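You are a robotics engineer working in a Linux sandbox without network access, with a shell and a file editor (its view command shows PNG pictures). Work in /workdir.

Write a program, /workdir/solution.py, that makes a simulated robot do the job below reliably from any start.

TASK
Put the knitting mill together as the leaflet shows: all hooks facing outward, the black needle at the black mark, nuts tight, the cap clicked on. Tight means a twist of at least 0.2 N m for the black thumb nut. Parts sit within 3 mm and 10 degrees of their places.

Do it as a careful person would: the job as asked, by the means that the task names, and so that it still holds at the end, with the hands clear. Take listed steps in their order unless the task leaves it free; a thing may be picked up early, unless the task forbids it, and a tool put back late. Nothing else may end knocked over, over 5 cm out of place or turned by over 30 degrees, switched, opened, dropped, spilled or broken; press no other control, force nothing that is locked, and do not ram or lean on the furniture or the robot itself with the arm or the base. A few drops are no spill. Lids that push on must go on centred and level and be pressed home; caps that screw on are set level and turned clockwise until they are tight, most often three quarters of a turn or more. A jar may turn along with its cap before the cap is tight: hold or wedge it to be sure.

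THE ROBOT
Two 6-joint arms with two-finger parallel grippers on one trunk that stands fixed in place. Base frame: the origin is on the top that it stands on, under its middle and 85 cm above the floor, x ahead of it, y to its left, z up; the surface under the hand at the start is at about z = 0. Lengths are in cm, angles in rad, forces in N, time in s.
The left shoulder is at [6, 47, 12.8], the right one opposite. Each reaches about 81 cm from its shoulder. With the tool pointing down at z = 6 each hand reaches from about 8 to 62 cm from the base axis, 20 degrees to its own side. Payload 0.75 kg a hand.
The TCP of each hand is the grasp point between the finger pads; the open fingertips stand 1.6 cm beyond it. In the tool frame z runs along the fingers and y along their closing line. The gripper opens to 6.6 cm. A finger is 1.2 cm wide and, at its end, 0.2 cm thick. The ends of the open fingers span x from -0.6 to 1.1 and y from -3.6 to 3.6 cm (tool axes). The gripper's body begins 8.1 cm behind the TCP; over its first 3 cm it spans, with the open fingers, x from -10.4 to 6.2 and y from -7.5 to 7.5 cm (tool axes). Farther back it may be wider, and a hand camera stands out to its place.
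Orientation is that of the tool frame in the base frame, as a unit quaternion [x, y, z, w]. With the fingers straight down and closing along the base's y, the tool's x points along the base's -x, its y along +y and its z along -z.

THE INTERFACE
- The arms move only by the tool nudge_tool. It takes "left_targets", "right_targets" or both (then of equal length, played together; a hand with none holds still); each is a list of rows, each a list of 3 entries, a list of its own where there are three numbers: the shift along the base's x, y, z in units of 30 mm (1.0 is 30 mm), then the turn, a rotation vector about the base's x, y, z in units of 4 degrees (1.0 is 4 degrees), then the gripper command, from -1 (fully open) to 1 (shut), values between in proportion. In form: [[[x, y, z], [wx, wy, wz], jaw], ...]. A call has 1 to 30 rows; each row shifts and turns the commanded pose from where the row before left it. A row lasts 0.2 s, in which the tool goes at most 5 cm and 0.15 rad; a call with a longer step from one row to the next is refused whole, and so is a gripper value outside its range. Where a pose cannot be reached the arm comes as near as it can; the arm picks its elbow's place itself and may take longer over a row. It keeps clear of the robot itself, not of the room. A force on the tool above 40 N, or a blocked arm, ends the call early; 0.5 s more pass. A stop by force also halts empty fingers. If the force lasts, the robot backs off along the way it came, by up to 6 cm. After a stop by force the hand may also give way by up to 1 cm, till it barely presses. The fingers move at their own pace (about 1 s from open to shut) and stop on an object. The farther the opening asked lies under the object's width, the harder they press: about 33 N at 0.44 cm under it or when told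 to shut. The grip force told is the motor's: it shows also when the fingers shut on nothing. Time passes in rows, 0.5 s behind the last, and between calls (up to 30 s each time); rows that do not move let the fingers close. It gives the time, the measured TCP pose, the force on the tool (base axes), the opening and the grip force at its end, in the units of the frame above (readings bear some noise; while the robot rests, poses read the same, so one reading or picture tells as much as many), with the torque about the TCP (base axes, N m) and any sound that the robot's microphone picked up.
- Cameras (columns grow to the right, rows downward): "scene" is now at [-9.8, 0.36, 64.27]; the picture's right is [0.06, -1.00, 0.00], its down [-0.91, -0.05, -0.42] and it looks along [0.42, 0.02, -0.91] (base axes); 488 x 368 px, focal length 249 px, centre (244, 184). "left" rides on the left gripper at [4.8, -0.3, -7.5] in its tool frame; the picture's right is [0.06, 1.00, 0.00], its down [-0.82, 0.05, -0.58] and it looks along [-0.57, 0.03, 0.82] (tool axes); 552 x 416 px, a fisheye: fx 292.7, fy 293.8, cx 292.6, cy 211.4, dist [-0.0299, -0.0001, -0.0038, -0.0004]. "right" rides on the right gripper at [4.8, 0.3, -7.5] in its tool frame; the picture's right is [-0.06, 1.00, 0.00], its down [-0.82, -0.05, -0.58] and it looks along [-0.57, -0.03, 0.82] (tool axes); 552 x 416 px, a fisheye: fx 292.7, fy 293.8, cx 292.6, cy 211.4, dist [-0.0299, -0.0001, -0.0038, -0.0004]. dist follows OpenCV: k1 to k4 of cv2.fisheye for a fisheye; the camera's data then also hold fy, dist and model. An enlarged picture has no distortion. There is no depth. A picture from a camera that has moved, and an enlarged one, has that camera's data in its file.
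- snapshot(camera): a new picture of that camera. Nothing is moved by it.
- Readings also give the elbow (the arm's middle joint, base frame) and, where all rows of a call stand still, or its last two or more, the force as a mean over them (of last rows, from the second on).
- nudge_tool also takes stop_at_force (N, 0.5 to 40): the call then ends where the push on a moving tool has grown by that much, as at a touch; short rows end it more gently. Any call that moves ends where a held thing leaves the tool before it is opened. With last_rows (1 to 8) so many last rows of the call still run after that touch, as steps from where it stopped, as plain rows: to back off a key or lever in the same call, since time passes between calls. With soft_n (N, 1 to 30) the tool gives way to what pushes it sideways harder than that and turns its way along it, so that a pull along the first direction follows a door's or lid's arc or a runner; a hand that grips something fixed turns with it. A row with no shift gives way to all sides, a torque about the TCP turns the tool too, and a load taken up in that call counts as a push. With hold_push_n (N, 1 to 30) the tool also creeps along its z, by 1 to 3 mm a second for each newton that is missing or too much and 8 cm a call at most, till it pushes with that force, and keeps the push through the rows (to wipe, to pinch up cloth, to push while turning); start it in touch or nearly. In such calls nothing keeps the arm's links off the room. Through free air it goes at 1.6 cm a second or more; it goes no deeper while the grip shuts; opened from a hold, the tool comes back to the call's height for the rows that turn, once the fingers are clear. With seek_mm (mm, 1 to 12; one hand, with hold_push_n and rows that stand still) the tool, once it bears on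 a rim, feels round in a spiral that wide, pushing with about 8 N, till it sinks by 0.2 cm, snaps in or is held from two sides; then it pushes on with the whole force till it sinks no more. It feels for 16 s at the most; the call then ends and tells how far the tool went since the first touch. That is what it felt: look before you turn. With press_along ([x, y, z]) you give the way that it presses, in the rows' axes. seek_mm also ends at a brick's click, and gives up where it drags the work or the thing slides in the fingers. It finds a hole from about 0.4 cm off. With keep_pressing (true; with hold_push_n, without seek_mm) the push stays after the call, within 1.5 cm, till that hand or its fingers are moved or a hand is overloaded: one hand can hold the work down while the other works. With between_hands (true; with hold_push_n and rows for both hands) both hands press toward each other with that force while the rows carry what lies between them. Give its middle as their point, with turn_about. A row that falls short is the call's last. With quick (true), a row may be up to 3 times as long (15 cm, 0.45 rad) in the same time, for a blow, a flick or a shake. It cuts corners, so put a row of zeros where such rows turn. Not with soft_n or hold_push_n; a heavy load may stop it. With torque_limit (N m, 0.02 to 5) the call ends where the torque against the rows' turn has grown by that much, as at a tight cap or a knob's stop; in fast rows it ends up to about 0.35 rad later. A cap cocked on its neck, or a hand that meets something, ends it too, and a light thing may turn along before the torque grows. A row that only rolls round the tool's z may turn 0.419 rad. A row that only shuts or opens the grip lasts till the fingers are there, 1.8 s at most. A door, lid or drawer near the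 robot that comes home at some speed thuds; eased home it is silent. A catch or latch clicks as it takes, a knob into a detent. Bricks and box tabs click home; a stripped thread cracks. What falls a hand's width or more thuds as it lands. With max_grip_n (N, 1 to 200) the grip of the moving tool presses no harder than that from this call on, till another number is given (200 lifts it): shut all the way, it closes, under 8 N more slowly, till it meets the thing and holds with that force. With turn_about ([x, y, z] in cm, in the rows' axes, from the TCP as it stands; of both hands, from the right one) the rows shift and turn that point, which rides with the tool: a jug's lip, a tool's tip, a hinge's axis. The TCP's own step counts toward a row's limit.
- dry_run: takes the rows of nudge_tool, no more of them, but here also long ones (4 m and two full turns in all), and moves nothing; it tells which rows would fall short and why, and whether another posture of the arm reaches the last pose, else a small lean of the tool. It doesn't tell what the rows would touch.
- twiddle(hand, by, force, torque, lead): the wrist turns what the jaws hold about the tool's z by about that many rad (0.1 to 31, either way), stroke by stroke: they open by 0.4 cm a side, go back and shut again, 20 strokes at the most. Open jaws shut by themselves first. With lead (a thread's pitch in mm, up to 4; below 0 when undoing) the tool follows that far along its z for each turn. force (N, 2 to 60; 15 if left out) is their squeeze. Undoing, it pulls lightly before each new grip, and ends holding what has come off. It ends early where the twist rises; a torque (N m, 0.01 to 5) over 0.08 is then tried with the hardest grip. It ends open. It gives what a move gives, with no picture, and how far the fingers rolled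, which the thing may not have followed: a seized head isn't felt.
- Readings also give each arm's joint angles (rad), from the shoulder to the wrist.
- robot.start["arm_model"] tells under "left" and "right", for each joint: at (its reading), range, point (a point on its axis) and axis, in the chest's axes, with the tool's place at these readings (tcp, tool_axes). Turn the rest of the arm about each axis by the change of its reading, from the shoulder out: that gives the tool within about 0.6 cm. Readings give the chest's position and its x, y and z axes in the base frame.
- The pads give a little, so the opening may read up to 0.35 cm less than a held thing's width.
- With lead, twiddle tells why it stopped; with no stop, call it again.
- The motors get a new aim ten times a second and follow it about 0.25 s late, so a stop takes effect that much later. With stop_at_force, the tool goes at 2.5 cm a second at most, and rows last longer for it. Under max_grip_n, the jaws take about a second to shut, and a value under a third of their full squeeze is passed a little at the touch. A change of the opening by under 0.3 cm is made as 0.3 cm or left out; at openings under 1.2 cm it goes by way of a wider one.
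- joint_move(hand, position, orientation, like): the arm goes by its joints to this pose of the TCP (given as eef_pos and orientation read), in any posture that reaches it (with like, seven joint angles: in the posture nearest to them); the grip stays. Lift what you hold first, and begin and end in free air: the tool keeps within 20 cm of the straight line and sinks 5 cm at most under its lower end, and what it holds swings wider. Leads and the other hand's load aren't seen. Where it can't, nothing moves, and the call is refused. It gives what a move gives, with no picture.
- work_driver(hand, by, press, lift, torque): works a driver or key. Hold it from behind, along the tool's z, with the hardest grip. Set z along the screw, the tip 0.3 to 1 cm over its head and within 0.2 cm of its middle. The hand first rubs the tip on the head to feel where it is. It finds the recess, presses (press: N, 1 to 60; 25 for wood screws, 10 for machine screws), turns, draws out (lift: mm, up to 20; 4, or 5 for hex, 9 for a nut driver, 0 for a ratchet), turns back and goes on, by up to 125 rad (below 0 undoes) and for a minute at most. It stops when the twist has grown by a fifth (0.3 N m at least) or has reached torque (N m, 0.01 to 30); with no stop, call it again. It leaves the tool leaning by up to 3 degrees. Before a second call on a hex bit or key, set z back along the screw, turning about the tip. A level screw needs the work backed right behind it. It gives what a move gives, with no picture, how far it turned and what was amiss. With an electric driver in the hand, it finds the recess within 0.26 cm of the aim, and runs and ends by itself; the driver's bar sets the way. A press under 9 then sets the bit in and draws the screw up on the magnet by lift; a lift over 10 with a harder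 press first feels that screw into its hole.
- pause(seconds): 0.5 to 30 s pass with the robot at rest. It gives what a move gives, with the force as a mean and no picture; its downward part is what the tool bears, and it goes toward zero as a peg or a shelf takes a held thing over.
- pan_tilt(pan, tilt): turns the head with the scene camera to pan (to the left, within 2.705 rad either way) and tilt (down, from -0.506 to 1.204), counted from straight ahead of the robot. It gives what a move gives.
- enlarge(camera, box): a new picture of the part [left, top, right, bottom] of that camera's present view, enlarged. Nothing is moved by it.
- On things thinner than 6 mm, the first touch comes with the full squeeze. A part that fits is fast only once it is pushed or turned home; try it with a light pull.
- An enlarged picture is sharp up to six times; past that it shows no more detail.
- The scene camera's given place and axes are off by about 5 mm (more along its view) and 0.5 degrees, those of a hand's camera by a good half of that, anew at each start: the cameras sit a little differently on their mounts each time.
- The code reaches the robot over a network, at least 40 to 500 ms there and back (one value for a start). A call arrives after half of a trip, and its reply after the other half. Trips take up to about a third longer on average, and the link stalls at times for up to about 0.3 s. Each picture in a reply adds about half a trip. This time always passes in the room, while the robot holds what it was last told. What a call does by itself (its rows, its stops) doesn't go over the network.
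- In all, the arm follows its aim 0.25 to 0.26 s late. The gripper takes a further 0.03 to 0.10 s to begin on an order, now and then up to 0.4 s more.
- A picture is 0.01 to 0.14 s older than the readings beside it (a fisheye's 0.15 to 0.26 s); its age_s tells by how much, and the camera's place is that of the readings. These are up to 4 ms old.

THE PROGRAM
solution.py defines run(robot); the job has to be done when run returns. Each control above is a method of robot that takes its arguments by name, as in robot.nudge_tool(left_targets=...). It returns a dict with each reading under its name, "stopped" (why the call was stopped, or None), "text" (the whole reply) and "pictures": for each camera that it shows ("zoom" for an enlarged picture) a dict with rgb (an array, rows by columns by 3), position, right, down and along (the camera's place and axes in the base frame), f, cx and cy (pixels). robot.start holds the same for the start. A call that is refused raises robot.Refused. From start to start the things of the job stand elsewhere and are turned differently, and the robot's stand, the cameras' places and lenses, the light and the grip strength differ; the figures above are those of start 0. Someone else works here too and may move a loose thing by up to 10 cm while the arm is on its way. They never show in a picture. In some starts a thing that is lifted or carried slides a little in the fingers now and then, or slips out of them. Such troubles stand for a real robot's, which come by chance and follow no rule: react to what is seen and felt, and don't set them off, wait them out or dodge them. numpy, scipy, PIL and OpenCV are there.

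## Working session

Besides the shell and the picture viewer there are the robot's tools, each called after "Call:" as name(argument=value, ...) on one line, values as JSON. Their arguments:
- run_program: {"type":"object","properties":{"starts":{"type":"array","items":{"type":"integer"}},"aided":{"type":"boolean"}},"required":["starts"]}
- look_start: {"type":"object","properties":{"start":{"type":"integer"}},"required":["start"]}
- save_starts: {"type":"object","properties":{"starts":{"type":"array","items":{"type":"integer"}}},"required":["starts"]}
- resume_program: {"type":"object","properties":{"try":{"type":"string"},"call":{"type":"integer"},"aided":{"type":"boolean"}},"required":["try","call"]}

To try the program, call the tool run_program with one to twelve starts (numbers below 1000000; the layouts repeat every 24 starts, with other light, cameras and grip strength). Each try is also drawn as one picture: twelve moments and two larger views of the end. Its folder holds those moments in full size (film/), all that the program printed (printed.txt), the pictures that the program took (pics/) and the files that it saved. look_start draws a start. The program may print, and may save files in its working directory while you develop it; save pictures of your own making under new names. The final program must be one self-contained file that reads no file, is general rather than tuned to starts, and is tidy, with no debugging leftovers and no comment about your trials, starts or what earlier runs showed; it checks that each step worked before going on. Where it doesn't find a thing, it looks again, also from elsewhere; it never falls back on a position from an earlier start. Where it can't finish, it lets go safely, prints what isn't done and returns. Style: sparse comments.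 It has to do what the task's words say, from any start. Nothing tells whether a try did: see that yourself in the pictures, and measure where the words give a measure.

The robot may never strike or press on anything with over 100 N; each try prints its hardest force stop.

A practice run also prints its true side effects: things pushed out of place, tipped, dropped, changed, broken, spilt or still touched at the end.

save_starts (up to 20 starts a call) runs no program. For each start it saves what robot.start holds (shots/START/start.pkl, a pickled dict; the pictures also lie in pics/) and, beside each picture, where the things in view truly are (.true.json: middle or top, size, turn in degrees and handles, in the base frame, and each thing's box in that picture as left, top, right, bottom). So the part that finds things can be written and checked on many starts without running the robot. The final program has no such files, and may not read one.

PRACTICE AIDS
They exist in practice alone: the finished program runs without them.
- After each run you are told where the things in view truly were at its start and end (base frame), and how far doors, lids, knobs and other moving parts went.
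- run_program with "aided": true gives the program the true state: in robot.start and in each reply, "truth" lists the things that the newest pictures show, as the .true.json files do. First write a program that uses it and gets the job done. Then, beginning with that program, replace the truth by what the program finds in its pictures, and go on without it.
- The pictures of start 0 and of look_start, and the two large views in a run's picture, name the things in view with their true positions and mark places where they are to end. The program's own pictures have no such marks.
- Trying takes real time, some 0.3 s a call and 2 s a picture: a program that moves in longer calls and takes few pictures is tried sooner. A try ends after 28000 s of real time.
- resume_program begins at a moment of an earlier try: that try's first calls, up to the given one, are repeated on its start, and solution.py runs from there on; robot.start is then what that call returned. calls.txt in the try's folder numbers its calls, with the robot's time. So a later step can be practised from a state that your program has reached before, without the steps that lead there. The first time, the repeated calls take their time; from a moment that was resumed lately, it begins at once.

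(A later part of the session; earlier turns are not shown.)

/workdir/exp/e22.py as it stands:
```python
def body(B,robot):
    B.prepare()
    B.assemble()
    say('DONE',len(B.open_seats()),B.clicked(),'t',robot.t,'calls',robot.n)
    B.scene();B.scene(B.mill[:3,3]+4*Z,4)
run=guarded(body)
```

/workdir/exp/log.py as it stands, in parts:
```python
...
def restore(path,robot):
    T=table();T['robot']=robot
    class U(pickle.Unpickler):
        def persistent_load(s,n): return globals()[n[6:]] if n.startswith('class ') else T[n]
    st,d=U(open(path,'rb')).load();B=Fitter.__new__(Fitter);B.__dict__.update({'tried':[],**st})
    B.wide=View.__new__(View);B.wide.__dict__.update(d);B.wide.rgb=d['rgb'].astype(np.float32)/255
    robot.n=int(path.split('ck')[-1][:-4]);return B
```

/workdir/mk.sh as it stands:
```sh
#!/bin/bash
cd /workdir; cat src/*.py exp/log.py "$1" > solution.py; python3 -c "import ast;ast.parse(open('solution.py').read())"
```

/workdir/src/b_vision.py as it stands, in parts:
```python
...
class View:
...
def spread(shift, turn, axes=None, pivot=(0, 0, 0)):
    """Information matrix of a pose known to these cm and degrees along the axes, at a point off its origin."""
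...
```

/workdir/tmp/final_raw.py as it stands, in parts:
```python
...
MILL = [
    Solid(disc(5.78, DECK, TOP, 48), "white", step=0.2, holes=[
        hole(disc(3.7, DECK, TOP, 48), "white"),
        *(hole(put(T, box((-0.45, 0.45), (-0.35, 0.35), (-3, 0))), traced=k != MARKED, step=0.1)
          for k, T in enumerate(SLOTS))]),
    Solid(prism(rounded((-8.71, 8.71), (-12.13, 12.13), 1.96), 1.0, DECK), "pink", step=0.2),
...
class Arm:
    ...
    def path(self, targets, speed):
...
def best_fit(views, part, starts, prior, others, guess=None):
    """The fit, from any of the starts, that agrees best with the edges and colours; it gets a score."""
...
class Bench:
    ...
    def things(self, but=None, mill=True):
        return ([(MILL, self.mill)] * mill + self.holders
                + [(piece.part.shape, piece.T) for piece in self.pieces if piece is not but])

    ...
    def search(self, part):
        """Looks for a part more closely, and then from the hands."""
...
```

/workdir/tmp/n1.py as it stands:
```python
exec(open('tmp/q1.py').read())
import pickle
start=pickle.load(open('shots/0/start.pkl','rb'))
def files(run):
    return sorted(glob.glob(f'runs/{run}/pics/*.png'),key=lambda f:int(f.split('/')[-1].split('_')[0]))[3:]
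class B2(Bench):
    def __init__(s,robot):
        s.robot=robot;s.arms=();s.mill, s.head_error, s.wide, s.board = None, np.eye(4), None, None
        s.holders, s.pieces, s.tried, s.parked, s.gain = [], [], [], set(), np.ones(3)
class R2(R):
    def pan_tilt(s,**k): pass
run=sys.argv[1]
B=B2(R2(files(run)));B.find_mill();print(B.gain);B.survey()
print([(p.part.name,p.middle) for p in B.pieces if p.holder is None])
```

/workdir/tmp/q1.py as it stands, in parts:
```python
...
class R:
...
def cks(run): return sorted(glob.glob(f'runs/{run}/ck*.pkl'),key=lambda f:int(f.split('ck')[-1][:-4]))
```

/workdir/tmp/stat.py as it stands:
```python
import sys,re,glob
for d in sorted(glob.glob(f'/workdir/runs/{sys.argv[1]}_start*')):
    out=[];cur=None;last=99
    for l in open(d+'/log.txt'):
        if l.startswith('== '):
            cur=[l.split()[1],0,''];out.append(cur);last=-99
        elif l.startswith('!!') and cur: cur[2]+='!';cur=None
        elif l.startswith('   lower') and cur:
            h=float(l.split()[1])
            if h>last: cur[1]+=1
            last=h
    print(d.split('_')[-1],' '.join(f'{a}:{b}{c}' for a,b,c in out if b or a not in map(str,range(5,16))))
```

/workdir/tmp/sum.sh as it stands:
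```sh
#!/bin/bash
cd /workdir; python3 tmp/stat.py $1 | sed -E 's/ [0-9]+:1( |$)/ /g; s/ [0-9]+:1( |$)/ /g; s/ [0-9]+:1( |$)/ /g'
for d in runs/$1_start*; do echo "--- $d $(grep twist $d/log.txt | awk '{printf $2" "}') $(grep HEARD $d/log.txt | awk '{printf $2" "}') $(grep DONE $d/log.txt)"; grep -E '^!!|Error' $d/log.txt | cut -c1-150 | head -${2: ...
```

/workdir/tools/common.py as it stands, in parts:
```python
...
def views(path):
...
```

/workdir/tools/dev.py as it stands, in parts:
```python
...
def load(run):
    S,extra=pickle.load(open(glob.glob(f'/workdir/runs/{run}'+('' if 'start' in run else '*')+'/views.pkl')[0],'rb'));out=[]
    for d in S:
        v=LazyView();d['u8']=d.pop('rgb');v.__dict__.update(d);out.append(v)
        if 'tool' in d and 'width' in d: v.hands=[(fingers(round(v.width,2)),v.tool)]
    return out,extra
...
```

View /workdir/tmp/m.png

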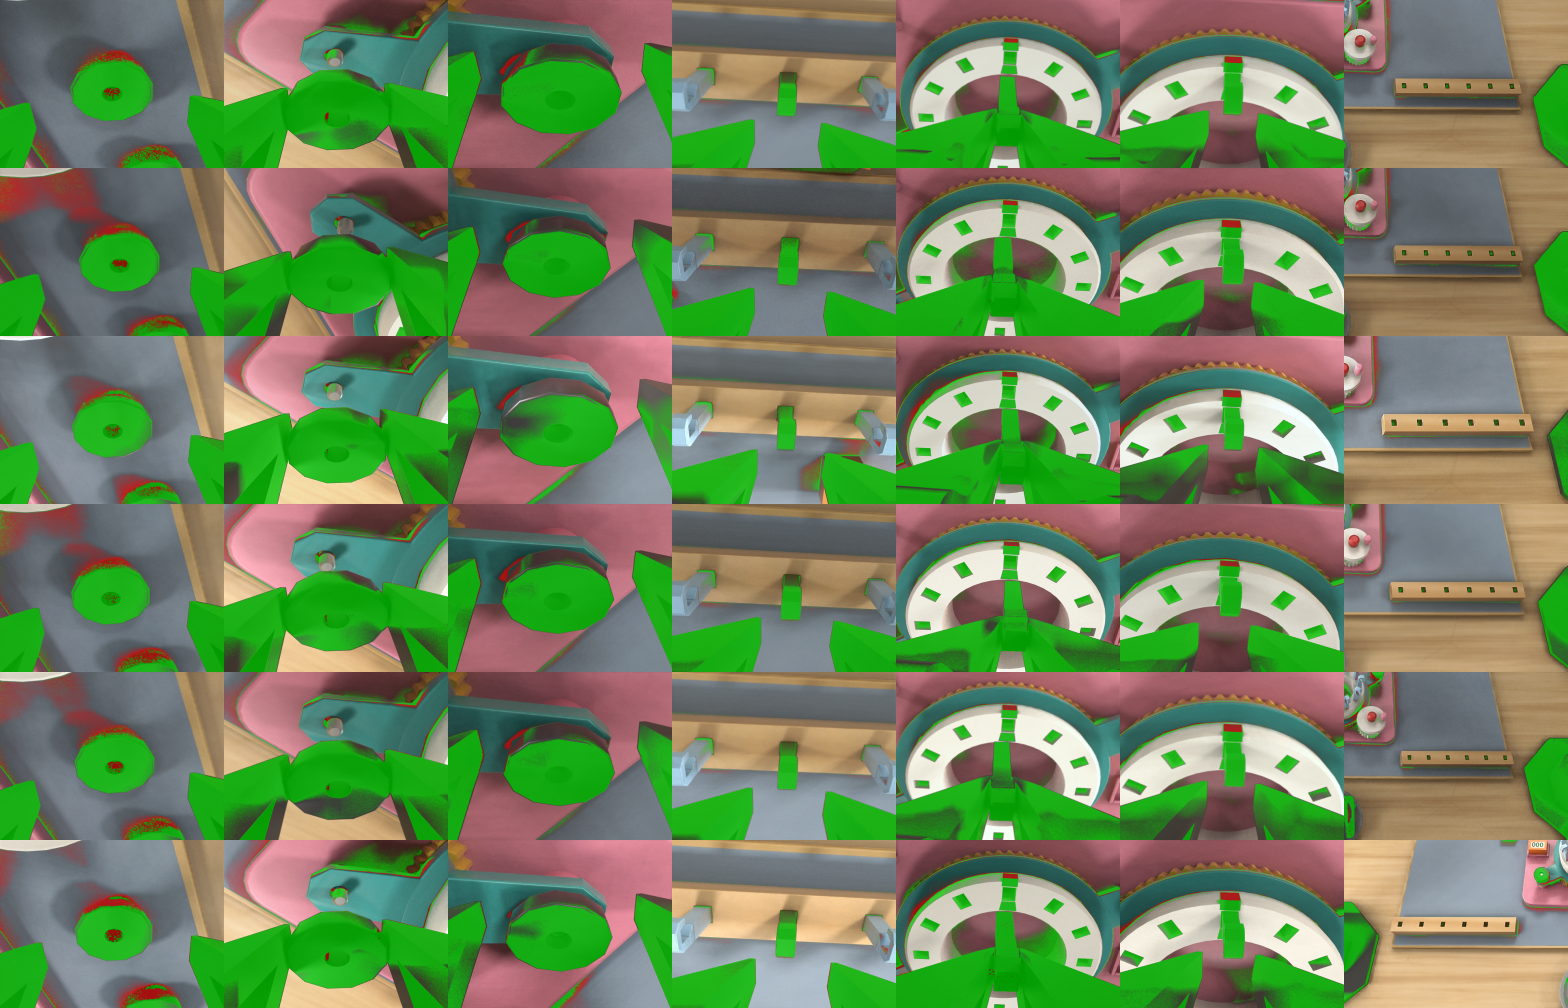

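```bash
cd /workdir && cat > tmp/n6.py <<'P'
exec(open('tmp/n1.py').read().split("run=sys.argv")[0])
def say(*a): pass
import re,os
newmask=View.mask
src=open('tmp/src_060/b_vision.py').read()
G=dict(globals());exec(src,G);oldmask=G['View'].mask
runs=[os.path.basename(d) for d in sorted(glob.glob('runs/05[238]_start*')) if os.path.exists(d+'/views.pkl') and len(cks(os.path.basename(d)))>15]
for run in runs:
    try:
        B=restore(cks(run)[-1],R());V,_=load(run)
    except Exception as e: print(run,'skip');continue
    L=open(f'runs/{run}/log.txt').read().split('\n');i=[k for k,l in enumerate(L) if 'review' in l]
    if not i: continue
    j=max(k for k in range(i[-1]) if re.match(r' +\[\d+ scene',L[k]));v=V[int(re.search(r'\[(\d+)',L[j])[1])];v.hands=[]
    txt=''
    for p in B.pieces:
        if p.holder is MILL and 'black' in p.part.colours:
            c=[]
            for m in (oldmask,newmask):
                View.mask=m;c.append(best_fit([v],p.part,[p.T],spread(.12,1.5),B.things(p)).cover)
            txt+='  %s %.2f>%.2f'%(p.part.name[6:9],*c)
    print(run,txt,flush=True)
P
timeout 560 python3 tmp/n6.py 2>&1 | tail -40
```

```text
052_start100   nee 0.97>0.97  thu 0.96>0.86  thu 0.88>0.83
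052_start101   nee 0.57>0.57  thu 0.83>0.79  thu 0.76>0.69
052_start102   nee 0.97>0.97  thu 0.68>0.65  thu 0.92>0.83
052_start103   nee 0.95>0.95  thu 0.71>0.67  thu 0.92>0.84
052_start88   nee 0.60>0.60  thu 0.84>0.81  thu 0.81>0.77
052_start89   nee 0.90>0.90  thu 0.74>0.71  thu 0.87>0.77
052_start90   nee 0.88>0.88  thu 0.89>0.80  thu 0.79>0.76
052_start91   nee 0.56>0.56  thu 0.81>0.76  thu 0.79>0.71
052_start96   nee 0.57>0.57  thu 0.69>0.62  thu 0.82>0.81
052_start97   nee 0.86>0.86  thu 0.94>0.90  thu 0.96>0.88
052_start98   nee 0.97>0.97  thu 0.93>0.83  thu 0.74>0.72
052_start99   nee 0.95>0.95  thu 0.76>0.71  thu 0.94>0.85
058_start108   nee 0.94>0.94  thu 0.82>0.78  thu 0.93>0.84
058_start109   nee 0.96>0.96  thu 0.69>0.66  thu 0.87>0.78
058_start110   nee 0.92>0.92  thu 0.74>0.71  thu 0.85>0.77
058_start111 
058_start112   nee 0.96>0.96  thu 0.76>0.73  thu 0.91>0.83
058_start113   nee 0.58>0.58  thu 0.85>0.82  thu 0.80>0.72
058_start68   nee 0.97>0.97  thu 0.76>0.73  thu 0.92>0.83
058_start69   nee 0.89>0.89  thu 0.93>0.92  thu 0.94>0.88
058_start70   nee 0.87>0.87  thu 0.92>0.85  thu 0.93>0.91
058_start71   nee 0.94>0.94  thu 0.67>0.64  thu 0.87>0.81
058_start92   nee 0.94>0.94  thu 0.72>0.69  thu 0.87>0.77
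058_start94   nee 0.91>0.91  thu 0.78>0.75  thu 0.92>0.83
```

```bash
cd /workdir && cp solution.py tmp/final_060.py && ./mk.sh exp/e22.py
```

```text
(no output)
```

Call:
run_program(starts=[124,125,126,127,128,129,130,131,132,133,134,135])

```text
start 124: the program ran to its end; ended at 1293 s after 717 calls; force stops 0; side effects: none; picture: runs/061_start124/film.png
truly, at the start (base frame, cm): yellow gear ring middle [31.6, 26.0, 1.6], turned 78.0 degrees; teal clamp ring middle [24.8, -24.0, 1.4], turned -50.0 degrees; black hook needle middle [11.0, 21.4, 4.5], turned 180.0 degrees; blue hook needle middle [11.0, 17.8, 4.5], turned 180.0 degrees; blue hook needle middle [11.0, 14.2, 4.5], turned 180.0 degrees; blue hook needle middle [11.0, -14.2, 4.5], turned 180.0 degrees; blue hook needle middle [11.0, -17.8, 4.5], turned 180.0 degrees; blue hook needle middle [11.0, -21.4, 4.5], turned 180.0 degrees; blue hook needle middle [11.0, -25.0, 4.5], turned 180.0 degrees; blue hook needle middle [11.0, -28.6, 4.5], turned 180.0 degrees; blue hook needle middle [11.0, -32.2, 4.5], turned 180.0 degrees; blue hook needle middle [11.0, 32.2, 4.5], turned 180.0 degrees; blue hook needle middle [11.0, 28.6, 4.5], turned 180.0 degrees; blue hook needle middle [11.0, 25.0, 4.5], turned 180.0 degrees; white crank wheel middle [10.9, -2.8, 4.2], turned -90.0 degrees; green yarn guide middle [21.2, 24.6, 1.5], turned 4.0 degrees
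truly, at the end (base frame, cm): yellow gear ring middle [23.9, 0.1, 3.0], turned 96.0 degrees; teal clamp ring middle [23.8, 0.1, 4.4], turned -62.0 degrees; black hook needle middle [18.8, 0.4, 8.1], turned 178.0 degrees; blue hook needle middle [26.5, 4.4, 8.1], turned 58.0 degrees; blue hook needle middle [28.3, 2.5, 8.1], turned 28.0 degrees; blue hook needle middle [28.9, 0.0, 8.1], turned -2.0 degrees; blue hook needle middle [28.1, -2.6, 8.1], turned -32.0 degrees; blue hook needle middle [26.2, -4.3, 8.1], turned -62.0 degrees; blue hook needle middle [23.7, -4.9, 8.1], turned -92.0 degrees; blue hook needle middle [21.1, -4.1, 8.1], turned -122.0 degrees; blue hook needle middle [19.4, -2.2, 8.1], turned -152.0 degrees; blue hook needle middle [19.6, 2.8, 8.1], turned 148.0 degrees; blue hook needle middle [21.5, 4.6, 8.1], turned 118.0 degrees; blue hook needle middle [24.0, 5.2, 8.1], turned 88.0 degrees; white crank wheel middle [17.6, -6.7, 5.6], turned -92.0 degrees; green yarn guide middle [30.3, 4.3, 6.6], turned 33.0 degrees

start 125: the program ran to its end; ended at 1244 s after 724 calls; force stops 0; side effects: none; picture: runs/061_start125/film.png
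truly, at the start (base frame, cm): yellow gear ring middle [26.3, 34.4, 1.6], turned 64.0 degrees; teal clamp ring middle [24.8, -24.0, 1.4], turned -50.0 degrees; black hook needle middle [11.0, 21.4, 4.5], turned 180.0 degrees; blue hook needle middle [11.0, 17.8, 4.5], turned 180.0 degrees; blue hook needle middle [11.0, 14.2, 4.5], turned 180.0 degrees; blue hook needle middle [11.0, -14.2, 4.5], turned 180.0 degrees; blue hook needle middle [11.0, -17.8, 4.5], turned 180.0 degrees; blue hook needle middle [11.0, -21.4, 4.5], turned 180.0 degrees; blue hook needle middle [11.0, -25.0, 4.5], turned 180.0 degrees; blue hook needle middle [11.0, -28.6, 4.5], turned 180.0 degrees; blue hook needle middle [11.0, -32.2, 4.5], turned 180.0 degrees; blue hook needle middle [11.0, 32.2, 4.5], turned 180.0 degrees; blue hook needle middle [11.0, 28.6, 4.5], turned 180.0 degrees; blue hook needle middle [11.0, 25.0, 4.5], turned 180.0 degrees; white crank wheel middle [10.9, -2.8, 4.2], turned -90.0 degrees; green yarn guide middle [19.3, 14.8, 1.5], turned -91.0 degrees
truly, at the end (base frame, cm): yellow gear ring middle [23.4, 0.3, 3.0], turned -18.0 degrees; teal clamp ring middle [23.5, 0.3, 4.4], turned -62.0 degrees; black hook needle middle [18.4, 0.5, 8.1], turned 178.0 degrees; blue hook needle middle [26.1, 4.6, 8.1], turned 58.0 degrees; blue hook needle middle [27.9, 2.7, 8.1], turned 28.0 degrees; blue hook needle middle [28.5, 0.1, 8.1], turned -2.0 degrees; blue hook needle middle [27.8, -2.4, 8.1], turned -32.0 degrees; blue hook needle middle [25.8, -4.1, 8.1], turned -62.0 degrees; blue hook needle middle [23.3, -4.7, 8.1], turned -92.0 degrees; blue hook needle middle [20.8, -4.0, 8.1], turned -122.0 degrees; blue hook needle middle [19.0, -2.2, 8.1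], turned -152.0 degrees; blue hook needle middle [19.1, 3.0, 8.1], turned 148.0 degrees; blue hook needle middle [21.1, 4.8, 8.1], turned 118.0 degrees; blue hook needle middle [23.6, 5.3, 8.1], turned 88.0 degrees; white crank wheel middle [17.2, -6.7, 5.6], turned -96.0 degrees; green yarn guide middle [29.9, 4.5, 6.6], turned 33.0 degrees

start 126: the program ran to its end; ended at 1514 s after 749 calls; force stops 0; side effects: none; picture: runs/061_start126/film.png
truly, at the start (base frame, cm): yellow gear ring middle [25.3, 36.7, 1.3], turned -172.0 degrees; teal clamp ring middle [24.8, -24.0, 1.4], turned -50.0 degrees; black hook needle middle [11.0, 21.4, 4.5], turned 180.0 degrees; blue hook needle middle [11.0, 17.8, 4.5], turned 180.0 degrees; blue hook needle middle [11.0, 14.2, 4.5], turned 180.0 degrees; blue hook needle middle [11.0, -14.2, 4.5], turned 180.0 degrees; blue hook needle middle [11.0, -17.8, 4.5], turned 180.0 degrees; blue hook needle middle [11.0, -21.4, 4.5], turned 180.0 degrees; blue hook needle middle [11.0, -25.0, 4.5], turned 180.0 degrees; blue hook needle middle [11.0, -28.6, 4.5], turned 180.0 degrees; blue hook needle middle [11.0, -32.2, 4.5], turned 180.0 degrees; blue hook needle middle [11.0, 32.2, 4.5], turned 180.0 degrees; blue hook needle middle [11.0, 28.6, 4.5], turned 180.0 degrees; blue hook needle middle [11.0, 25.0, 4.5], turned 180.0 degrees; white crank wheel middle [10.9, -2.8, 4.2], turned -90.0 degrees; green yarn guide middle [35.4, 23.9, 1.2], turned -68.0 degrees
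truly, at the end (base frame, cm): yellow gear ring middle [23.8, 0.3, 3.0], turned 106.0 degrees; teal clamp ring middle [23.9, 0.3, 4.4], turned -62.0 degrees; black hook needle middle [18.8, 0.4, 8.1], turned 178.0 degrees; blue hook needle middle [26.5, 4.5, 8.1], turned 58.0 degrees; blue hook needle middle [28.3, 2.7, 8.1], turned 28.0 degrees; blue hook needle middle [28.9, 0.1, 8.1], turned -2.0 degrees; blue hook needle middle [28.1, -2.4, 8.1], turned -31.0 degrees; blue hook needle middle [26.2, -4.2, 8.1], turned -62.0 degrees; blue hook needle middle [23.7, -4.7, 8.1], turned -92.0 degrees; blue hook needle middle [21.2, -4.0, 8.1], turned -122.0 degrees; blue hook needle middle [19.4, -2.2, 8.1], turned -152.0 degrees; blue hook needle middle [19.5, 2.9, 8.1], turned 148.0 degrees; blue hook needle middle [21.4, 4.8, 8.1], turned 118.0 degrees; blue hook needle middle [24.0, 5.3, 8.1], turned 88.0 degrees; white crank wheel middle [17.7, -6.7, 5.6], turned -92.0 degrees; green yarn guide middle [30.3, 4.5, 6.6], turned 33.0 degrees

start 127: the program ran to its end; ended at 1138 s after 680 calls; force stops 0; side effects: none; picture: runs/061_start127/film.png
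truly, at the start (base frame, cm): yellow gear ring middle [22.8, 37.4, 1.3], turned 39.0 degrees; teal clamp ring middle [24.8, -24.0, 1.4], turned -50.0 degrees; black hook needle middle [11.1, 21.4, 4.5], turned 180.0 degrees; blue hook needle middle [11.0, 17.8, 4.5], turned 180.0 degrees; blue hook needle middle [11.0, 14.2, 4.5], turned 180.0 degrees; blue hook needle middle [11.0, -14.2, 4.5], turned 180.0 degrees; blue hook needle middle [11.0, -17.8, 4.5], turned 180.0 degrees; blue hook needle middle [11.0, -21.4, 4.5], turned 180.0 degrees; blue hook needle middle [11.0, -25.0, 4.5], turned 180.0 degrees; blue hook needle middle [11.0, -28.6, 4.5], turned 180.0 degrees; blue hook needle middle [11.0, -32.2, 4.5], turned 180.0 degrees; blue hook needle middle [11.1, 32.2, 4.5], turned 180.0 degrees; blue hook needle middle [11.1, 28.6, 4.5], turned 180.0 degrees; blue hook needle middle [11.1, 25.0, 4.5], turned 180.0 degrees; white crank wheel middle [10.9, -2.8, 4.2], turned -90.0 degrees; green yarn guide middle [24.6, 15.3, 1.5], turned -111.0 degrees
truly, at the end (base frame, cm): yellow gear ring middle [23.9, 0.1, 3.0], turned -42.0 degrees; teal clamp ring middle [23.9, 0.1, 4.4], turned -61.0 degrees; black hook needle middle [18.9, 0.2, 8.1], turned 180.0 degrees; blue hook needle middle [26.5, 4.4, 8.1], turned 59.0 degrees; blue hook needle middle [28.4, 2.6, 8.1], turned 29.0 degrees; blue hook needle middle [29.0, 0.0, 8.1], turned -1.0 degrees; blue hook needle middle [28.2, -2.5, 8.1], turned -31.0 degrees; blue hook needle middle [26.4, -4.3, 8.1], turned -60.0 degrees; blue hook needle middle [23.8, -4.9, 8.1], turned -90.0 degrees; blue hook needle middle [21.3, -4.3, 8.1], turned -121.0 degrees; blue hook needle middle [19.5, -2.3, 8.1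], turned -151.0 degrees; blue hook needle middle [19.6, 2.6, 8.1], turned 149.0 degrees; blue hook needle middle [21.5, 4.4, 8.1], turned 119.0 degrees; blue hook needle middle [24.0, 5.1, 8.1], turned 89.0 degrees; white crank wheel middle [17.9, -7.0, 5.6], turned -92.0 degrees; green yarn guide middle [30.3, 4.4, 6.6], turned 34.0 degrees

start 128: the program ran to its end; ended at 1191 s after 716 calls; force stops 0; side effects: none; picture: runs/061_start128/film.png
truly, at the start (base frame, cm): yellow gear ring middle [33.0, 32.5, 1.3], turned 67.0 degrees; teal clamp ring middle [24.8, -24.0, 1.4], turned -50.0 degrees; black hook needle middle [11.0, 21.4, 4.5], turned -180.0 degrees; blue hook needle middle [11.0, 17.8, 4.5], turned -180.0 degrees; blue hook needle middle [11.0, 14.2, 4.5], turned -180.0 degrees; blue hook needle middle [11.0, -14.2, 4.5], turned -180.0 degrees; blue hook needle middle [11.0, -17.8, 4.5], turned -180.0 degrees; blue hook needle middle [11.0, -21.4, 4.5], turned -180.0 degrees; blue hook needle middle [11.0, -25.0, 4.5], turned -180.0 degrees; blue hook needle middle [11.0, -28.6, 4.5], turned -180.0 degrees; blue hook needle middle [11.0, -32.2, 4.5], turned -180.0 degrees; blue hook needle middle [11.0, 32.2, 4.5], turned -180.0 degrees; blue hook needle middle [11.0, 28.6, 4.5], turned -180.0 degrees; blue hook needle middle [11.0, 25.0, 4.5], turned -180.0 degrees; white crank wheel middle [10.9, -2.8, 4.2], turned -90.0 degrees; green yarn guide middle [19.2, 17.4, 1.5], turned 124.0 degrees
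truly, at the end (base frame, cm): yellow gear ring middle [23.7, 0.0, 3.0], turned 64.0 degrees; teal clamp ring middle [23.7, -0.1, 4.4], turned -61.0 degrees; black hook needle middle [18.7, -0.1, 8.1], turned 179.0 degrees; blue hook needle middle [26.4, 4.1, 8.1], turned 59.0 degrees; blue hook needle middle [28.1, 2.2, 8.1], turned 29.0 degrees; blue hook needle middle [28.8, -0.3, 8.1], turned -1.0 degrees; blue hook needle middle [28.0, -2.8, 8.1], turned -32.0 degrees; blue hook needle middle [26.2, -4.6, 8.1], turned -62.0 degrees; blue hook needle middle [23.6, -5.2, 8.1], turned -91.0 degrees; blue hook needle middle [21.1, -4.5, 8.1], turned -121.0 degrees; blue hook needle middle [19.3, -2.6, 8.1], turned -152.0 degrees; blue hook needle middle [19.4, 2.4, 8.1], turned 149.0 degrees; blue hook needle middle [21.3, 4.3, 8.1], turned 119.0 degrees; blue hook needle middle [23.9, 4.9, 8.1], turned 89.0 degrees; white crank wheel middle [17.6, -7.1, 5.6], turned -91.0 degrees; green yarn guide middle [30.1, 4.0, 6.5], turned 34.0 degrees

start 129: the program ran to its end; ended at 1193 s after 699 calls; force stops 0; side effects: none; picture: runs/061_start129/film.png
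truly, at the start (base frame, cm): yellow gear ring middle [24.7, 36.7, 1.3], turned 17.0 degrees; teal clamp ring middle [24.8, -24.0, 1.4], turned -50.0 degrees; black hook needle middle [11.0, 21.4, 4.5], turned 180.0 degrees; blue hook needle middle [11.0, -21.4, 4.5], turned 180.0 degrees; blue hook needle middle [11.0, -25.0, 4.5], turned 180.0 degrees; blue hook needle middle [11.0, -28.6, 4.5], turned 180.0 degrees; blue hook needle middle [11.0, -32.2, 4.5], turned 180.0 degrees; blue hook needle middle [11.0, 32.2, 4.5], turned 180.0 degrees; blue hook needle middle [11.0, 28.6, 4.5], turned 180.0 degrees; blue hook needle middle [11.0, 25.0, 4.5], turned 180.0 degrees; white crank wheel middle [10.9, -2.8, 4.2], turned -90.0 degrees; green yarn guide middle [27.0, 20.9, 1.5], turned -62.0 degrees; orange row counter middle [1.1, 33.2, 1.1], turned 61.0 degrees; black thumb nut middle [11.1, 9.2, 1.7], turned -90.0 degrees; black thumb nut middle [11.1, 4.0, 1.7], turned -90.0 degrees; eyelet press lever middle [39.5, -48.0, 29.9], turned to -0.0 degrees (shut 0.0, open 50.0)
truly, at the end (base frame, cm): yellow gear ring middle [23.9, 0.2, 3.0], turned -65.0 degrees; teal clamp ring middle [23.9, 0.2, 4.4], turned -61.0 degrees; black hook needle middle [18.8, 0.2, 8.1], turned 179.0 degrees; blue hook needle middle [26.5, 4.5, 8.1], turned 58.0 degrees; blue hook needle middle [28.2, 2.6, 8.1], turned 29.0 degrees; blue hook needle middle [28.9, 0.0, 8.1], turned -1.0 degrees; blue hook needle middle [28.2, -2.6, 8.1], turned -31.0 degrees; blue hook needle middle [26.2, -4.3, 8.1], turned -61.0 degrees; blue hook needle middle [23.7, -5.0, 8.1], turned -92.0 degrees; blue hook needle middle [21.2, -4.2, 8.1], turned -121.0 degrees; blue hook needle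 middle [19.4, -2.3, 8.1], turned -151.0 degrees; blue hook needle middle [19.5, 2.8, 8.1], turned 149.0 degrees; blue hook needle middle [21.5, 4.5, 8.1], turned 119.0 degrees; blue hook needle middle [24.0, 5.2, 8.1], turned 89.0 degrees; white crank wheel middle [17.7, -6.8, 5.6], turned -91.0 degrees; green yarn guide middle [30.2, 4.4, 6.5], turned 34.0 degrees
truly, parts that move: eyelet press lever turns from 0 (shut) to 50 (open) degrees: -0 at the start, -0 to -0 on the way, -0 at the end; eyelet press ram slides from 0 (shut) to 22 (open) mm: 0 at the start, 0 to 0 on the way, 0 at the end

start 130: the program ran to its end; ended at 1759 s after 829 calls; force stops 0; side effects: none; picture: runs/061_start130/film.png
truly, at the start (base frame, cm): yellow gear ring middle [29.9, 29.2, 1.6], turned 166.0 degrees; teal clamp ring middle [24.8, -24.0, 1.4], turned -50.0 degrees; black hook needle middle [11.0, 21.4, 4.5], turned 180.0 degrees; blue hook needle middle [11.0, 17.8, 4.5], turned 180.0 degrees; blue hook needle middle [11.0, 14.2, 4.5], turned 180.0 degrees; blue hook needle middle [11.0, -14.2, 4.5], turned 180.0 degrees; blue hook needle middle [11.0, -17.8, 4.5], turned 180.0 degrees; blue hook needle middle [11.0, -21.4, 4.5], turned 180.0 degrees; blue hook needle middle [11.0, -25.0, 4.5], turned 180.0 degrees; blue hook needle middle [11.0, -28.6, 4.5], turned 180.0 degrees; blue hook needle middle [11.0, -32.2, 4.5], turned 180.0 degrees; blue hook needle middle [11.0, 32.2, 4.5], turned 180.0 degrees; blue hook needle middle [11.0, 28.6, 4.5], turned 180.0 degrees; blue hook needle middle [11.0, 25.0, 4.5], turned 180.0 degrees; white crank wheel middle [10.9, -2.8, 4.2], turned -90.0 degrees; green yarn guide middle [35.3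, -7.6, 1.2], turned -14.0 degrees
truly, at the end (base frame, cm): yellow gear ring middle [23.8, 0.1, 3.0], turned 85.0 degrees; teal clamp ring middle [23.8, 0.0, 4.4], turned -61.0 degrees; black hook needle middle [18.8, 0.2, 8.1], turned 179.0 degrees; blue hook needle middle [26.5, 4.3, 8.1], turned 59.0 degrees; blue hook needle middle [28.2, 2.5, 8.1], turned 28.0 degrees; blue hook needle middle [28.9, -0.1, 8.1], turned -2.0 degrees; blue hook needle middle [28.1, -2.6, 8.1], turned -31.0 degrees; blue hook needle middle [26.2, -4.4, 8.1], turned -62.0 degrees; blue hook needle middle [23.7, -5.0, 8.1], turned -91.0 degrees; blue hook needle middle [21.2, -4.3, 8.1], turned -121.0 degrees; blue hook needle middle [19.4, -2.4, 8.1], turned -151.0 degrees; blue hook needle middle [19.5, 2.6, 8.1], turned 149.0 degrees; blue hook needle middle [21.4, 4.5, 8.1], turned 119.0 degrees; blue hook needle middle [23.9, 5.1, 8.1], turned 89.0 degrees; white crank wheel middle [17.7, -6.9, 5.6], turned -91.0 degrees; green yarn guide middle [35.8, -7.4, 1.1], turned -13.0 degrees
Traceback (most recent call last):
  File "solution.py", line 2018, in run
    try: body(B,robot)
         ~~~~^^^^^^^^^
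  File "solution.py", line 2050, in body
    B.assemble()
    ~~~~~~~~~~^^
  File "solution.py", line 1951, in assemble
    raise Trouble(f"the {seat.part.name} could not be fitted")
<run_path>.Trouble: the green yarn guide could not be fitted

start 131: the program ran to its end; ended at 1261 s after 786 calls; force stops 0; side effects: none; picture: runs/061_start131/film.png
truly, at the start (base frame, cm): yellow gear ring middle [27.4, 31.6, 1.6], turned -136.0 degrees; teal clamp ring middle [24.8, -24.0, 1.4], turned -50.0 degrees; black hook needle middle [11.0, 21.4, 4.5], turned 180.0 degrees; blue hook needle middle [11.0, 17.8, 4.5], turned 180.0 degrees; blue hook needle middle [11.0, 14.2, 4.5], turned 180.0 degrees; blue hook needle middle [11.0, -17.8, 4.5], turned 180.0 degrees; blue hook needle middle [11.0, -21.4, 4.5], turned 180.0 degrees; blue hook needle middle [11.0, -25.0, 4.5], turned 180.0 degrees; blue hook needle middle [11.0, -28.6, 4.5], turned 180.0 degrees; blue hook needle middle [11.0, -32.2, 4.5], turned 180.0 degrees; blue hook needle middle [11.0, 32.2, 4.5], turned 180.0 degrees; blue hook needle middle [11.0, 28.6, 4.5], turned 180.0 degrees; blue hook needle middle [11.0, 25.0, 4.5], turned 180.0 degrees; white crank wheel middle [10.9, -2.8, 4.2], turned -90.0 degrees; green yarn guide middle [39.1, 19.5, 0.6], turned 148.0 degrees; orange row counter middle [0.8, 19.4, 1.1], turned 79.0 degrees
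truly, at the end (base frame, cm): yellow gear ring middle [23.5, 0.2, 3.0], turned 146.0 degrees; teal clamp ring middle [23.7, 0.2, 4.4], turned -62.0 degrees; black hook needle middle [18.6, 0.3, 8.1], turned 176.0 degrees; blue hook needle middle [26.3, 4.4, 8.1], turned 58.0 degrees; blue hook needle middle [28.1, 2.6, 8.1], turned 28.0 degrees; blue hook needle middle [28.7, 0.0, 8.1], turned -2.0 degrees; blue hook needle middle [27.9, -2.5, 8.1], turned -32.0 degrees; blue hook needle middle [26.0, -4.2, 8.1], turned -62.0 degrees; blue hook needle middle [23.5, -4.9, 8.1], turned -92.0 degrees; blue hook needle middle [21.0, -4.1, 8.1], turned -122.0 degrees; blue hook needle middle [19.1, -2.2, 8.1], turned -152.0 degrees; blue hook needle middle [19.3, 2.8, 8.1], turned 148.0 degrees; blue hook needle middle [21.3, 4.6, 8.1], turned 118.0 degrees; blue hook needle middle [23.8, 5.2, 8.1], turned 88.0 degrees; white crank wheel middle [17.3, -6.7, 5.6], turned -93.0 degrees; green yarn guide middle [30.1, 4.4, 6.6], turned 33.0 degrees

start 132: the program ran to its end; ended at 1290 s after 665 calls; force stops 0; side effects: none; picture: runs/061_start132/film.png
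truly, at the start (base frame, cm): yellow gear ring middle [31.5, 31.3, 1.4], turned 103.0 degrees; teal clamp ring middle [24.8, -24.0, 1.4], turned -50.0 degrees; black hook needle middle [11.0, 21.4, 4.5], turned 180.0 degrees; blue hook needle middle [11.0, 17.8, 4.5], turned 180.0 degrees; blue hook needle middle [11.0, 14.2, 4.5], turned 180.0 degrees; blue hook needle middle [11.0, -17.8, 4.5], turned 180.0 degrees; blue hook needle middle [11.0, -21.4, 4.5], turned 180.0 degrees; blue hook needle middle [11.0, -25.0, 4.5], turned 180.0 degrees; blue hook needle middle [11.0, -28.6, 4.5], turned 180.0 degrees; blue hook needle middle [11.0, -32.2, 4.5], turned 180.0 degrees; blue hook needle middle [11.0, 32.2, 4.5], turned 180.0 degrees; blue hook needle middle [11.0, 28.6, 4.5], turned 180.0 degrees; blue hook needle middle [11.0, 25.0, 4.5], turned 180.0 degrees; white crank wheel middle [10.9, -2.8, 4.2], turned -90.0 degrees; green yarn guide middle [31.5, 15.8, 5.1], turned 180.0 degrees; orange row counter middle [0.9, 25.4, 1.1], turned 124.0 degrees
truly, at the end (base frame, cm): yellow gear ring middle [23.9, -0.1, 3.0], turned 102.0 degrees; teal clamp ring middle [23.9, -0.1, 4.4], turned -61.0 degrees; black hook needle middle [18.9, 0.1, 8.1], turned 177.0 degrees; blue hook needle middle [26.5, 4.3, 8.1], turned 59.0 degrees; blue hook needle middle [28.3, 2.4, 8.1], turned 29.0 degrees; blue hook needle middle [28.9, -0.1, 8.1], turned -1.0 degrees; blue hook needle middle [28.2, -2.6, 8.1], turned -31.0 degrees; blue hook needle middle [26.3, -4.4, 8.1], turned -61.0 degrees; blue hook needle middle [23.8, -5.1, 8.1], turned -91.0 degrees; blue hook needle middle [21.2, -4.4, 8.1], turned -121.0 degrees; blue hook needle middle [19.5, -2.5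, 8.1], turned -151.0 degrees; blue hook needle middle [19.6, 2.6, 8.1], turned 149.0 degrees; blue hook needle middle [21.5, 4.4, 8.1], turned 118.0 degrees; blue hook needle middle [24.0, 5.0, 8.1], turned 87.0 degrees; white crank wheel middle [17.7, -7.1, 5.6], turned -91.0 degrees; green yarn guide middle [30.2, 4.3, 6.6], turned 34.0 degrees

start 133: the program ran to its end; ended at 1421 s after 735 calls; force stops 0; side effects: none; picture: runs/061_start133/film.png
truly, at the start (base frame, cm): yellow gear ring middle [21.2, 31.2, 1.6], turned -9.0 degrees; teal clamp ring middle [24.8, -24.0, 1.4], turned -50.0 degrees; black hook needle middle [11.0, 21.4, 4.5], turned -180.0 degrees; blue hook needle middle [11.0, 17.8, 4.5], turned -180.0 degrees; blue hook needle middle [11.0, 14.2, 4.5], turned -180.0 degrees; blue hook needle middle [11.0, -14.2, 4.5], turned -180.0 degrees; blue hook needle middle [11.0, -17.8, 4.5], turned -180.0 degrees; blue hook needle middle [11.0, -21.4, 4.5], turned -180.0 degrees; blue hook needle middle [11.0, -25.0, 4.5], turned -180.0 degrees; blue hook needle middle [11.0, -28.6, 4.5], turned -180.0 degrees; blue hook needle middle [11.0, -32.2, 4.5], turned -180.0 degrees; blue hook needle middle [11.0, 32.2, 4.5], turned -180.0 degrees; blue hook needle middle [11.0, 28.6, 4.5], turned -180.0 degrees; blue hook needle middle [11.0, 25.0, 4.5], turned -180.0 degrees; white crank wheel middle [10.9, -2.8, 4.2], turned -90.0 degrees; green yarn guide middle [36.1, 24.4, 1.1], turned -69.0 degrees
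truly, at the end (base frame, cm): yellow gear ring middle [24.0, 0.1, 3.0], turned 10.0 degrees; teal clamp ring middle [24.0, 0.1, 4.4], turned 118.0 degrees; black hook needle middle [18.8, 0.2, 8.1], turned 177.0 degrees; blue hook needle middle [26.5, 4.4, 8.1], turned 58.0 degrees; blue hook needle middle [28.3, 2.5, 8.1], turned 28.0 degrees; blue hook needle middle [29.0, -0.1, 8.1], turned -2.0 degrees; blue hook needle middle [28.2, -2.5, 8.1], turned -31.0 degrees; blue hook needle middle [26.3, -4.3, 8.1], turned -61.0 degrees; blue hook needle middle [23.8, -4.9, 8.1], turned -92.0 degrees; blue hook needle middle [21.2, -4.2, 8.1], turned -122.0 degrees; blue hook needle middle [19.5, -2.3, 8.1], turned -152.0 degrees; blue hook needle middle [19.6, 2.7, 8.1], turned 149.0 degrees; blue hook needle middle [21.5, 4.5, 8.1], turned 118.0 degrees; blue hook needle middle [24.0, 5.2, 8.1], turned 88.0 degrees; white crank wheel middle [17.8, -6.8, 5.6], turned -92.0 degrees; green yarn guide middle [30.4, 4.4, 6.6], turned 33.0 degrees

start 134: the program ran to its end; ended at 1168 s after 720 calls; force stops 0; side effects: none; picture: runs/061_start134/film.png
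truly, at the start (base frame, cm): yellow gear ring middle [34.6, 27.7, 1.5], turned 45.0 degrees; teal clamp ring middle [24.8, -24.0, 1.4], turned -50.0 degrees; black hook needle middle [11.0, 21.4, 4.5], turned -180.0 degrees; blue hook needle middle [11.0, 17.8, 4.5], turned -180.0 degrees; blue hook needle middle [11.0, 14.2, 4.5], turned -180.0 degrees; blue hook needle middle [11.0, -17.8, 4.5], turned -180.0 degrees; blue hook needle middle [11.0, -21.4, 4.5], turned -180.0 degrees; blue hook needle middle [11.0, -25.0, 4.5], turned -180.0 degrees; blue hook needle middle [11.0, -28.6, 4.5], turned -180.0 degrees; blue hook needle middle [11.0, -32.2, 4.5], turned -180.0 degrees; blue hook needle middle [11.0, 32.2, 4.5], turned -180.0 degrees; blue hook needle middle [11.0, 28.6, 4.5], turned -180.0 degrees; blue hook needle middle [11.0, 25.0, 4.5], turned -180.0 degrees; white crank wheel middle [10.9, -2.8, 4.2], turned -90.0 degrees; green yarn guide middle [21.5, 22.9, 1.5], turned 38.0 degrees; orange row counter middle [1.7, 11.4, 1.1], turned -85.0 degrees
truly, at the end (base frame, cm): yellow gear ring middle [23.6, -0.2, 3.0], turned 43.0 degrees; teal clamp ring middle [23.6, -0.2, 4.4], turned -62.0 degrees; black hook needle middle [18.6, 0.0, 8.1], turned 178.0 degrees; blue hook needle middle [26.3, 4.1, 8.1], turned 58.0 degrees; blue hook needle middle [28.1, 2.2, 8.1], turned 28.0 degrees; blue hook needle middle [28.7, -0.4, 8.1], turned -2.0 degrees; blue hook needle middle [27.9, -2.8, 8.1], turned -32.0 degrees; blue hook needle middle [26.0, -4.7, 8.1], turned -62.0 degrees; blue hook needle middle [23.4, -5.2, 8.1], turned -92.0 degrees; blue hook needle middle [21.0, -4.5, 8.1], turned -122.0 degrees; blue hook needle middle [19.2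, -2.6, 8.1], turned -152.0 degrees; blue hook needle middle [19.4, 2.5, 8.1], turned 148.0 degrees; blue hook needle middle [21.3, 4.3, 8.1], turned 118.0 degrees; blue hook needle middle [23.9, 4.8, 8.1], turned 88.0 degrees; white crank wheel middle [17.4, -7.0, 5.6], turned -92.0 degrees; green yarn guide middle [30.0, 3.9, 6.5], turned 33.0 degrees

start 135: the program ran to its end; ended at 1233 s after 703 calls; force stops 0; side effects: none; picture: runs/061_start135/film.png
truly, at the start (base frame, cm): yellow gear ring middle [23.1, 29.5, 1.6], turned 165.0 degrees; teal clamp ring middle [24.8, -24.0, 1.4], turned -50.0 degrees; black hook needle middle [11.0, 21.4, 4.5], turned -180.0 degrees; blue hook needle middle [11.0, 17.8, 4.5], turned -180.0 degrees; blue hook needle middle [11.0, 14.2, 4.5], turned -180.0 degrees; blue hook needle middle [11.0, -14.2, 4.5], turned -180.0 degrees; blue hook needle middle [11.0, -17.8, 4.5], turned -180.0 degrees; blue hook needle middle [11.0, -21.4, 4.5], turned -180.0 degrees; blue hook needle middle [11.0, -25.0, 4.5], turned -180.0 degrees; blue hook needle middle [11.0, -28.6, 4.5], turned -180.0 degrees; blue hook needle middle [11.0, -32.2, 4.5], turned -180.0 degrees; blue hook needle middle [11.0, 32.2, 4.5], turned -180.0 degrees; blue hook needle middle [11.0, 28.6, 4.5], turned -180.0 degrees; blue hook needle middle [11.0, 25.0, 4.5], turned -180.0 degrees; white crank wheel middle [10.9, -2.8, 4.2], turned -90.0 degrees; green yarn guide middle [35.6, 24.7, 1.3], turned 113.0 degrees
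truly, at the end (base frame, cm): yellow gear ring middle [23.7, -0.3, 3.0], turned -178.0 degrees; teal clamp ring middle [23.7, -0.3, 4.4], turned -63.0 degrees; black hook needle middle [18.7, -0.1, 8.1], turned 177.0 degrees; blue hook needle middle [26.4, 4.0, 8.1], turned 57.0 degrees; blue hook needle middle [28.2, 2.0, 8.1], turned 28.0 degrees; blue hook needle middle [28.8, -0.5, 8.1], turned -2.0 degrees; blue hook needle middle [28.0, -3.0, 8.1], turned -32.0 degrees; blue hook needle middle [26.1, -4.8, 8.1], turned -63.0 degrees; blue hook needle middle [23.5, -5.3, 8.1], turned -93.0 degrees; blue hook needle middle [21.0, -4.5, 8.1], turned -122.0 degrees; blue hook needle middle [19.3, -2.6, 8.1], turned -152.0 degrees; blue hook needle middle [19.4, 2.5, 8.1], turned 148.0 degrees; blue hook needle middle [21.3, 4.2, 8.1], turned 118.0 degrees; blue hook needle middle [23.9, 4.7, 8.1], turned 88.0 degrees; white crank wheel middle [17.4, -7.1, 5.6], turned -93.0 degrees; green yarn guide middle [30.2, 3.9, 6.6], turned 32.0 degrees
```

```bash
cd /workdir; tmp/sum.sh 061 6; grep -n "== 19" runs/061_start130/log.txt | head -20; n=$(grep -n "== 19" runs/061_start130/log.txt | head -1 | cut -d: -f1); sed -n "$n,\$p" runs/061_start130/log.txt | grep -vE "review|sink|rack" | cut -c1-160 | head -70; grep "green" runs/061_start130/log.txt | head -4
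```

```text
start124 7:2 15:1 
start125 1:2 9:1 17:1 19:0 
start126 7:1 15:1 
start127 7:1 15:1 
start128 1:0! 8:1 16:1 
start129 7:1 15:1 
start130 0:0 7:1 15:1 19:0! 19:0! 19:0! 19:0 19:0 19:0! 19:0 19:0! 19:0 19:0!
start131 7:1 15:1 
start132 7:1 15:1 
start133 1:0! 8:1 16:1 
start134 7:1 15:1 
start135 7:1 15:1 
--- runs/061_start124 0.29 0.30  snap  DONE 0 True t 1287.7 calls 715
--- runs/061_start125 0.30 0.30  snap  DONE 0 True t 1240.3 calls 722
--- runs/061_start126 0.28 0.25 0.31  snap  DONE 0 True t 1507.2 calls 747
--- runs/061_start127 0.31 0.29  snap  DONE 0 True t 1134.9 calls 678
--- runs/061_start128 0.31 0.30  snap  DONE 0 True t 1187.0 calls 714
!! the right arm was stopped on its way: stopped in row 8 (right hand): the held thing left the tool; the commanded pose is now the measured one t 165
--- runs/061_start129 0.31 0.30  snap  DONE 0 True t 1188.9 calls 697
--- runs/061_start130 0.30 0.30  snap  
!! the right arm was stopped on its way: None t 1186.7 call 676 [[], ['right hand out of reach, approached as far as the arm can: row 7 (row 7: the ar
!! the green yarn guide was missed t 1261.6 call 701 [[], []]
!! the green yarn guide was missed t 1316.1 call 717 [[], []]
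!! the right arm was stopped on its way: None t 1463.2 call 742 [[], ['right hand out of reach, approached as far as the arm can: row 6 (row 6: the ar
!! the right arm was stopped on its way: None t 1589.0 call 773 [[], ['right hand out of reach, approached as far as the arm can: row 19 (row 19: the 
!! the right arm was stopped on its way: None t 1720.8 call 807 [[], ['right hand out of reach, approached as far as the arm can: row 6 (row 6: the ar
--- runs/061_start131 0.30 0.28 0.29  snap  DONE 0 True t 1257.0 calls 784
--- runs/061_start132 0.33 0.30  snap  DONE 0 True t 1283.6 calls 663
--- runs/061_start133 0.29 0.29  snap  DONE 0 True t 1414.5 calls 733
!! the right arm was stopped on its way: stopped in row 4 (right hand): the held thing left the tool; the commanded pose is now the measured one t 180
--- runs/061_start134 0.30 0.29  snap  DONE 0 True t 1164.1 calls 718
--- runs/061_start135 0.29 0.32  snap  DONE 0 True t 1228.8 calls 701
574:== 19 green yarn guide right cost 7.04 t 1126.8 call 665 staged yaw/lean [(166, 14), (89, 15)]
619:== 19 green yarn guide right cost 7.39 t 1216.2 call 695 staged yaw/lean [(83, 32), (-56, 60)]
665:== 19 green yarn guide right cost 7.36 t 1270.7 call 711 staged yaw/lean [(83, 32), (-56, 60)]
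711:== 19 green yarn guide right cost 7.35 t 1325.0 call 727 staged yaw/lean [(82, 31), (-56, 60)]
721:== 19 green yarn guide right cost 6.66 t 1364.4 call 729 staged yaw/lean [(-98, 24), (124, 70)]
729:== 19 green yarn guide right cost 6.81 t 1404.5 call 732 staged yaw/lean [(167, 27), (89, 0)]
775:== 19 green yarn guide right cost 6.88 t 1493.2 call 762 staged yaw/lean [(-100, 22), (124, 70)]
780:== 19 green yarn guide right cost 7.19 t 1534.2 call 764 staged yaw/lean [(-14, 26), (-136, 0)]
833:== 19 green yarn guide right cost 7.22 t 1620.6 call 795 staged yaw/lean [(-100, 22), (124, 70)]
838:== 19 green yarn guide right cost 7.20 t 1661.4 call 797 staged yaw/lean [(165, 41), (89, 15)]
== 19 green yarn guide right cost 7.04 t 1126.8 call 665 staged yaw/lean [(166, 14), (89, 15)]
  inspect 0.98 0.84 1.00 [ 1.1  0.2  0.3 -1.6 -4.5  1. ]
  at grasp [-0.3 -0.7  0.8 -0.1  0.2 -0.1]
  width 0.77 [-0.9 -0.6 -1.   0.   0.  -0.1]
!! the right arm was stopped on its way: None t 1186.7 call 676 [[], ['right hand out of reach, approached as far as the arm can: row 7 (row 7: the arm would me
# ck seat 19 call 676
   lower 1.70 [-0.6  0.5 16.6 -0.1  0.1  0. ] [1.8, 1.2, 4.6] []
   lower 0.60 [-0.7  0.2  5.4 -0.1  0.1  0.2] [1.9, 2.1, 5.1] []
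   lower 0.00 [-0.4  0.6  0.3 -0.1  0.1  0.1] [1.7, 3.4, 4.6] []
   lower -0.30 [-0.3  0.8  0.   0.   0.   0.1] [2.2, 2.8, 12.9] []
   [53 scene]
   [54 scene]
   [55 scene]
   [56 scene]
   [57 scene]
   [58 scene]
  spot green yarn guide 0.96 [35.47 -7.78  0.84]
green yarn guide [ 367.7  -32.8   18.8  -21.3 -125.1  125.4]
# ck seat 19 call 695
== 19 green yarn guide right cost 7.39 t 1216.2 call 695 staged yaw/lean [(83, 32), (-56, 60)]
   spun 0.55 against 0.54 [ 0.   0.6 -0.2  0.3  0.   0.5]
   spun 0.59 against 0.58 [ 0.4 -1.8  1.3 -0.2 -0.  47.4]
  leaning 0.58 against 0.54
   spun 0.55 against 0.55 [ 0.   0.2 -0.   0.1 -0.   0.1]
   spun 0.53 against 0.44 [ -1.7   5.6  -6.7  -0.7  -0.8 -76.2]
   spun 0.55 against 0.54 [-8.8  0.4  0.6  0.3  6.3  0. ]
  rival 0.54 against 0.55
  inspect 0.55 0.28 0.73 [-0.8 -7.6 11.6 -1.4 -6.6 -0.1]
  at grasp [-0.   0.2 -1.9  0.   0.2  0.1]
  width 0.0 [ 0.2  0.2 -2.3  0.2 -0.   0.1]
!! the green yarn guide was missed t 1261.6 call 701 [[], []]
# ck seat 19 call 701
   [59 scene]
   [60 scene]
   [61 scene]
   [62 scene]
   [63 scene]
   [64 scene]
  spot green yarn guide 0.97 [35.47 -7.78  0.83]
green yarn guide [ 367.7  -32.8   18.8  -21.2 -125.1  125.4]
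# ck seat 19 call 711
== 19 green yarn guide right cost 7.36 t 1270.7 call 711 staged yaw/lean [(83, 32), (-56, 60)]
   spun 0.56 against 0.56 [-0. -0.  0.  0.  0.  0.]
   spun 0.60 against 0.59 [ 0.4  1.  -0.   1.  -0.3  0.8]
  leaning 0.59 against 0.56
   spun 0.56 against 0.56 [ 0.  0. -0.  0. -0.  0.]
   spun 0.49 against 0.46 [   0.4    4.8   -4.7    0.4    0.3 -108.5]
   spun 0.52 against 0.48 [ -0.3  -1.7   2.2   0.1   0.1 -88.1]
  rival 0.48 against 0.56
  inspect 0.56 0.31 0.73 [ 0.3 -7.5 10.  -2.  -5.1 -0.3]
  at grasp [-0.5 -0.1 -0.6  0.  -0.1  0.3]
  width 0.0 [-0.6 -0.1 -1.2  0.1  0.1  0.2]
!! the green yarn guide was missed t 1316.1 call 717 [[], []]
# ck seat 19 call 717
   [65 scene]
   [66 scene]
   [67 scene]
   [68 scene]
   [69 scene]
   [70 scene]
  spot green yarn guide 0.96 [35.46 -7.78  0.85]
green yarn guide [ 368.2  -32.9   18.1  -21.5 -124.4  125.7]
# ck seat 19 call 727
== 19 green yarn guide right cost 7.35 t 1325.0 call 727 staged yaw/lean [(82, 31), (-56, 60)]
   spun 0.57 against 0.58 [-0.  -0.2  0.  -0.1  0.   0. ]
   spun 0.63 against 0.58 [  2.3   8.3   1.2   5.1   0.5 -33.5]
  leaning 0.58 against 0.58
   spun 0.57 against 0.57 [ 0. -0. -0. -0. -0. -0.]
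   spun 0.50 against 0.44 [ 1.8 -6.5 11.7  2.5 -1.4 87.1]
   spun 0.53 against 0.52 [ 2.8  0.9  0.6  0.9 -2.9 -0.3]
  spot green yarn guide 0.97 [35.36 -7.83  0.83]
green yarn guide [ 364.   -35.9   20.6  -26.7 -125.1  124.9]
== 0 green yarn guide right cost 8.37 t 115.8 call 49 staged yaw/lean [(81, 24), (180, 20)]
== 19 green yarn guide right cost 7.04 t 1126.8 call 665 staged yaw/lean [(166, 14), (89, 15)]
```

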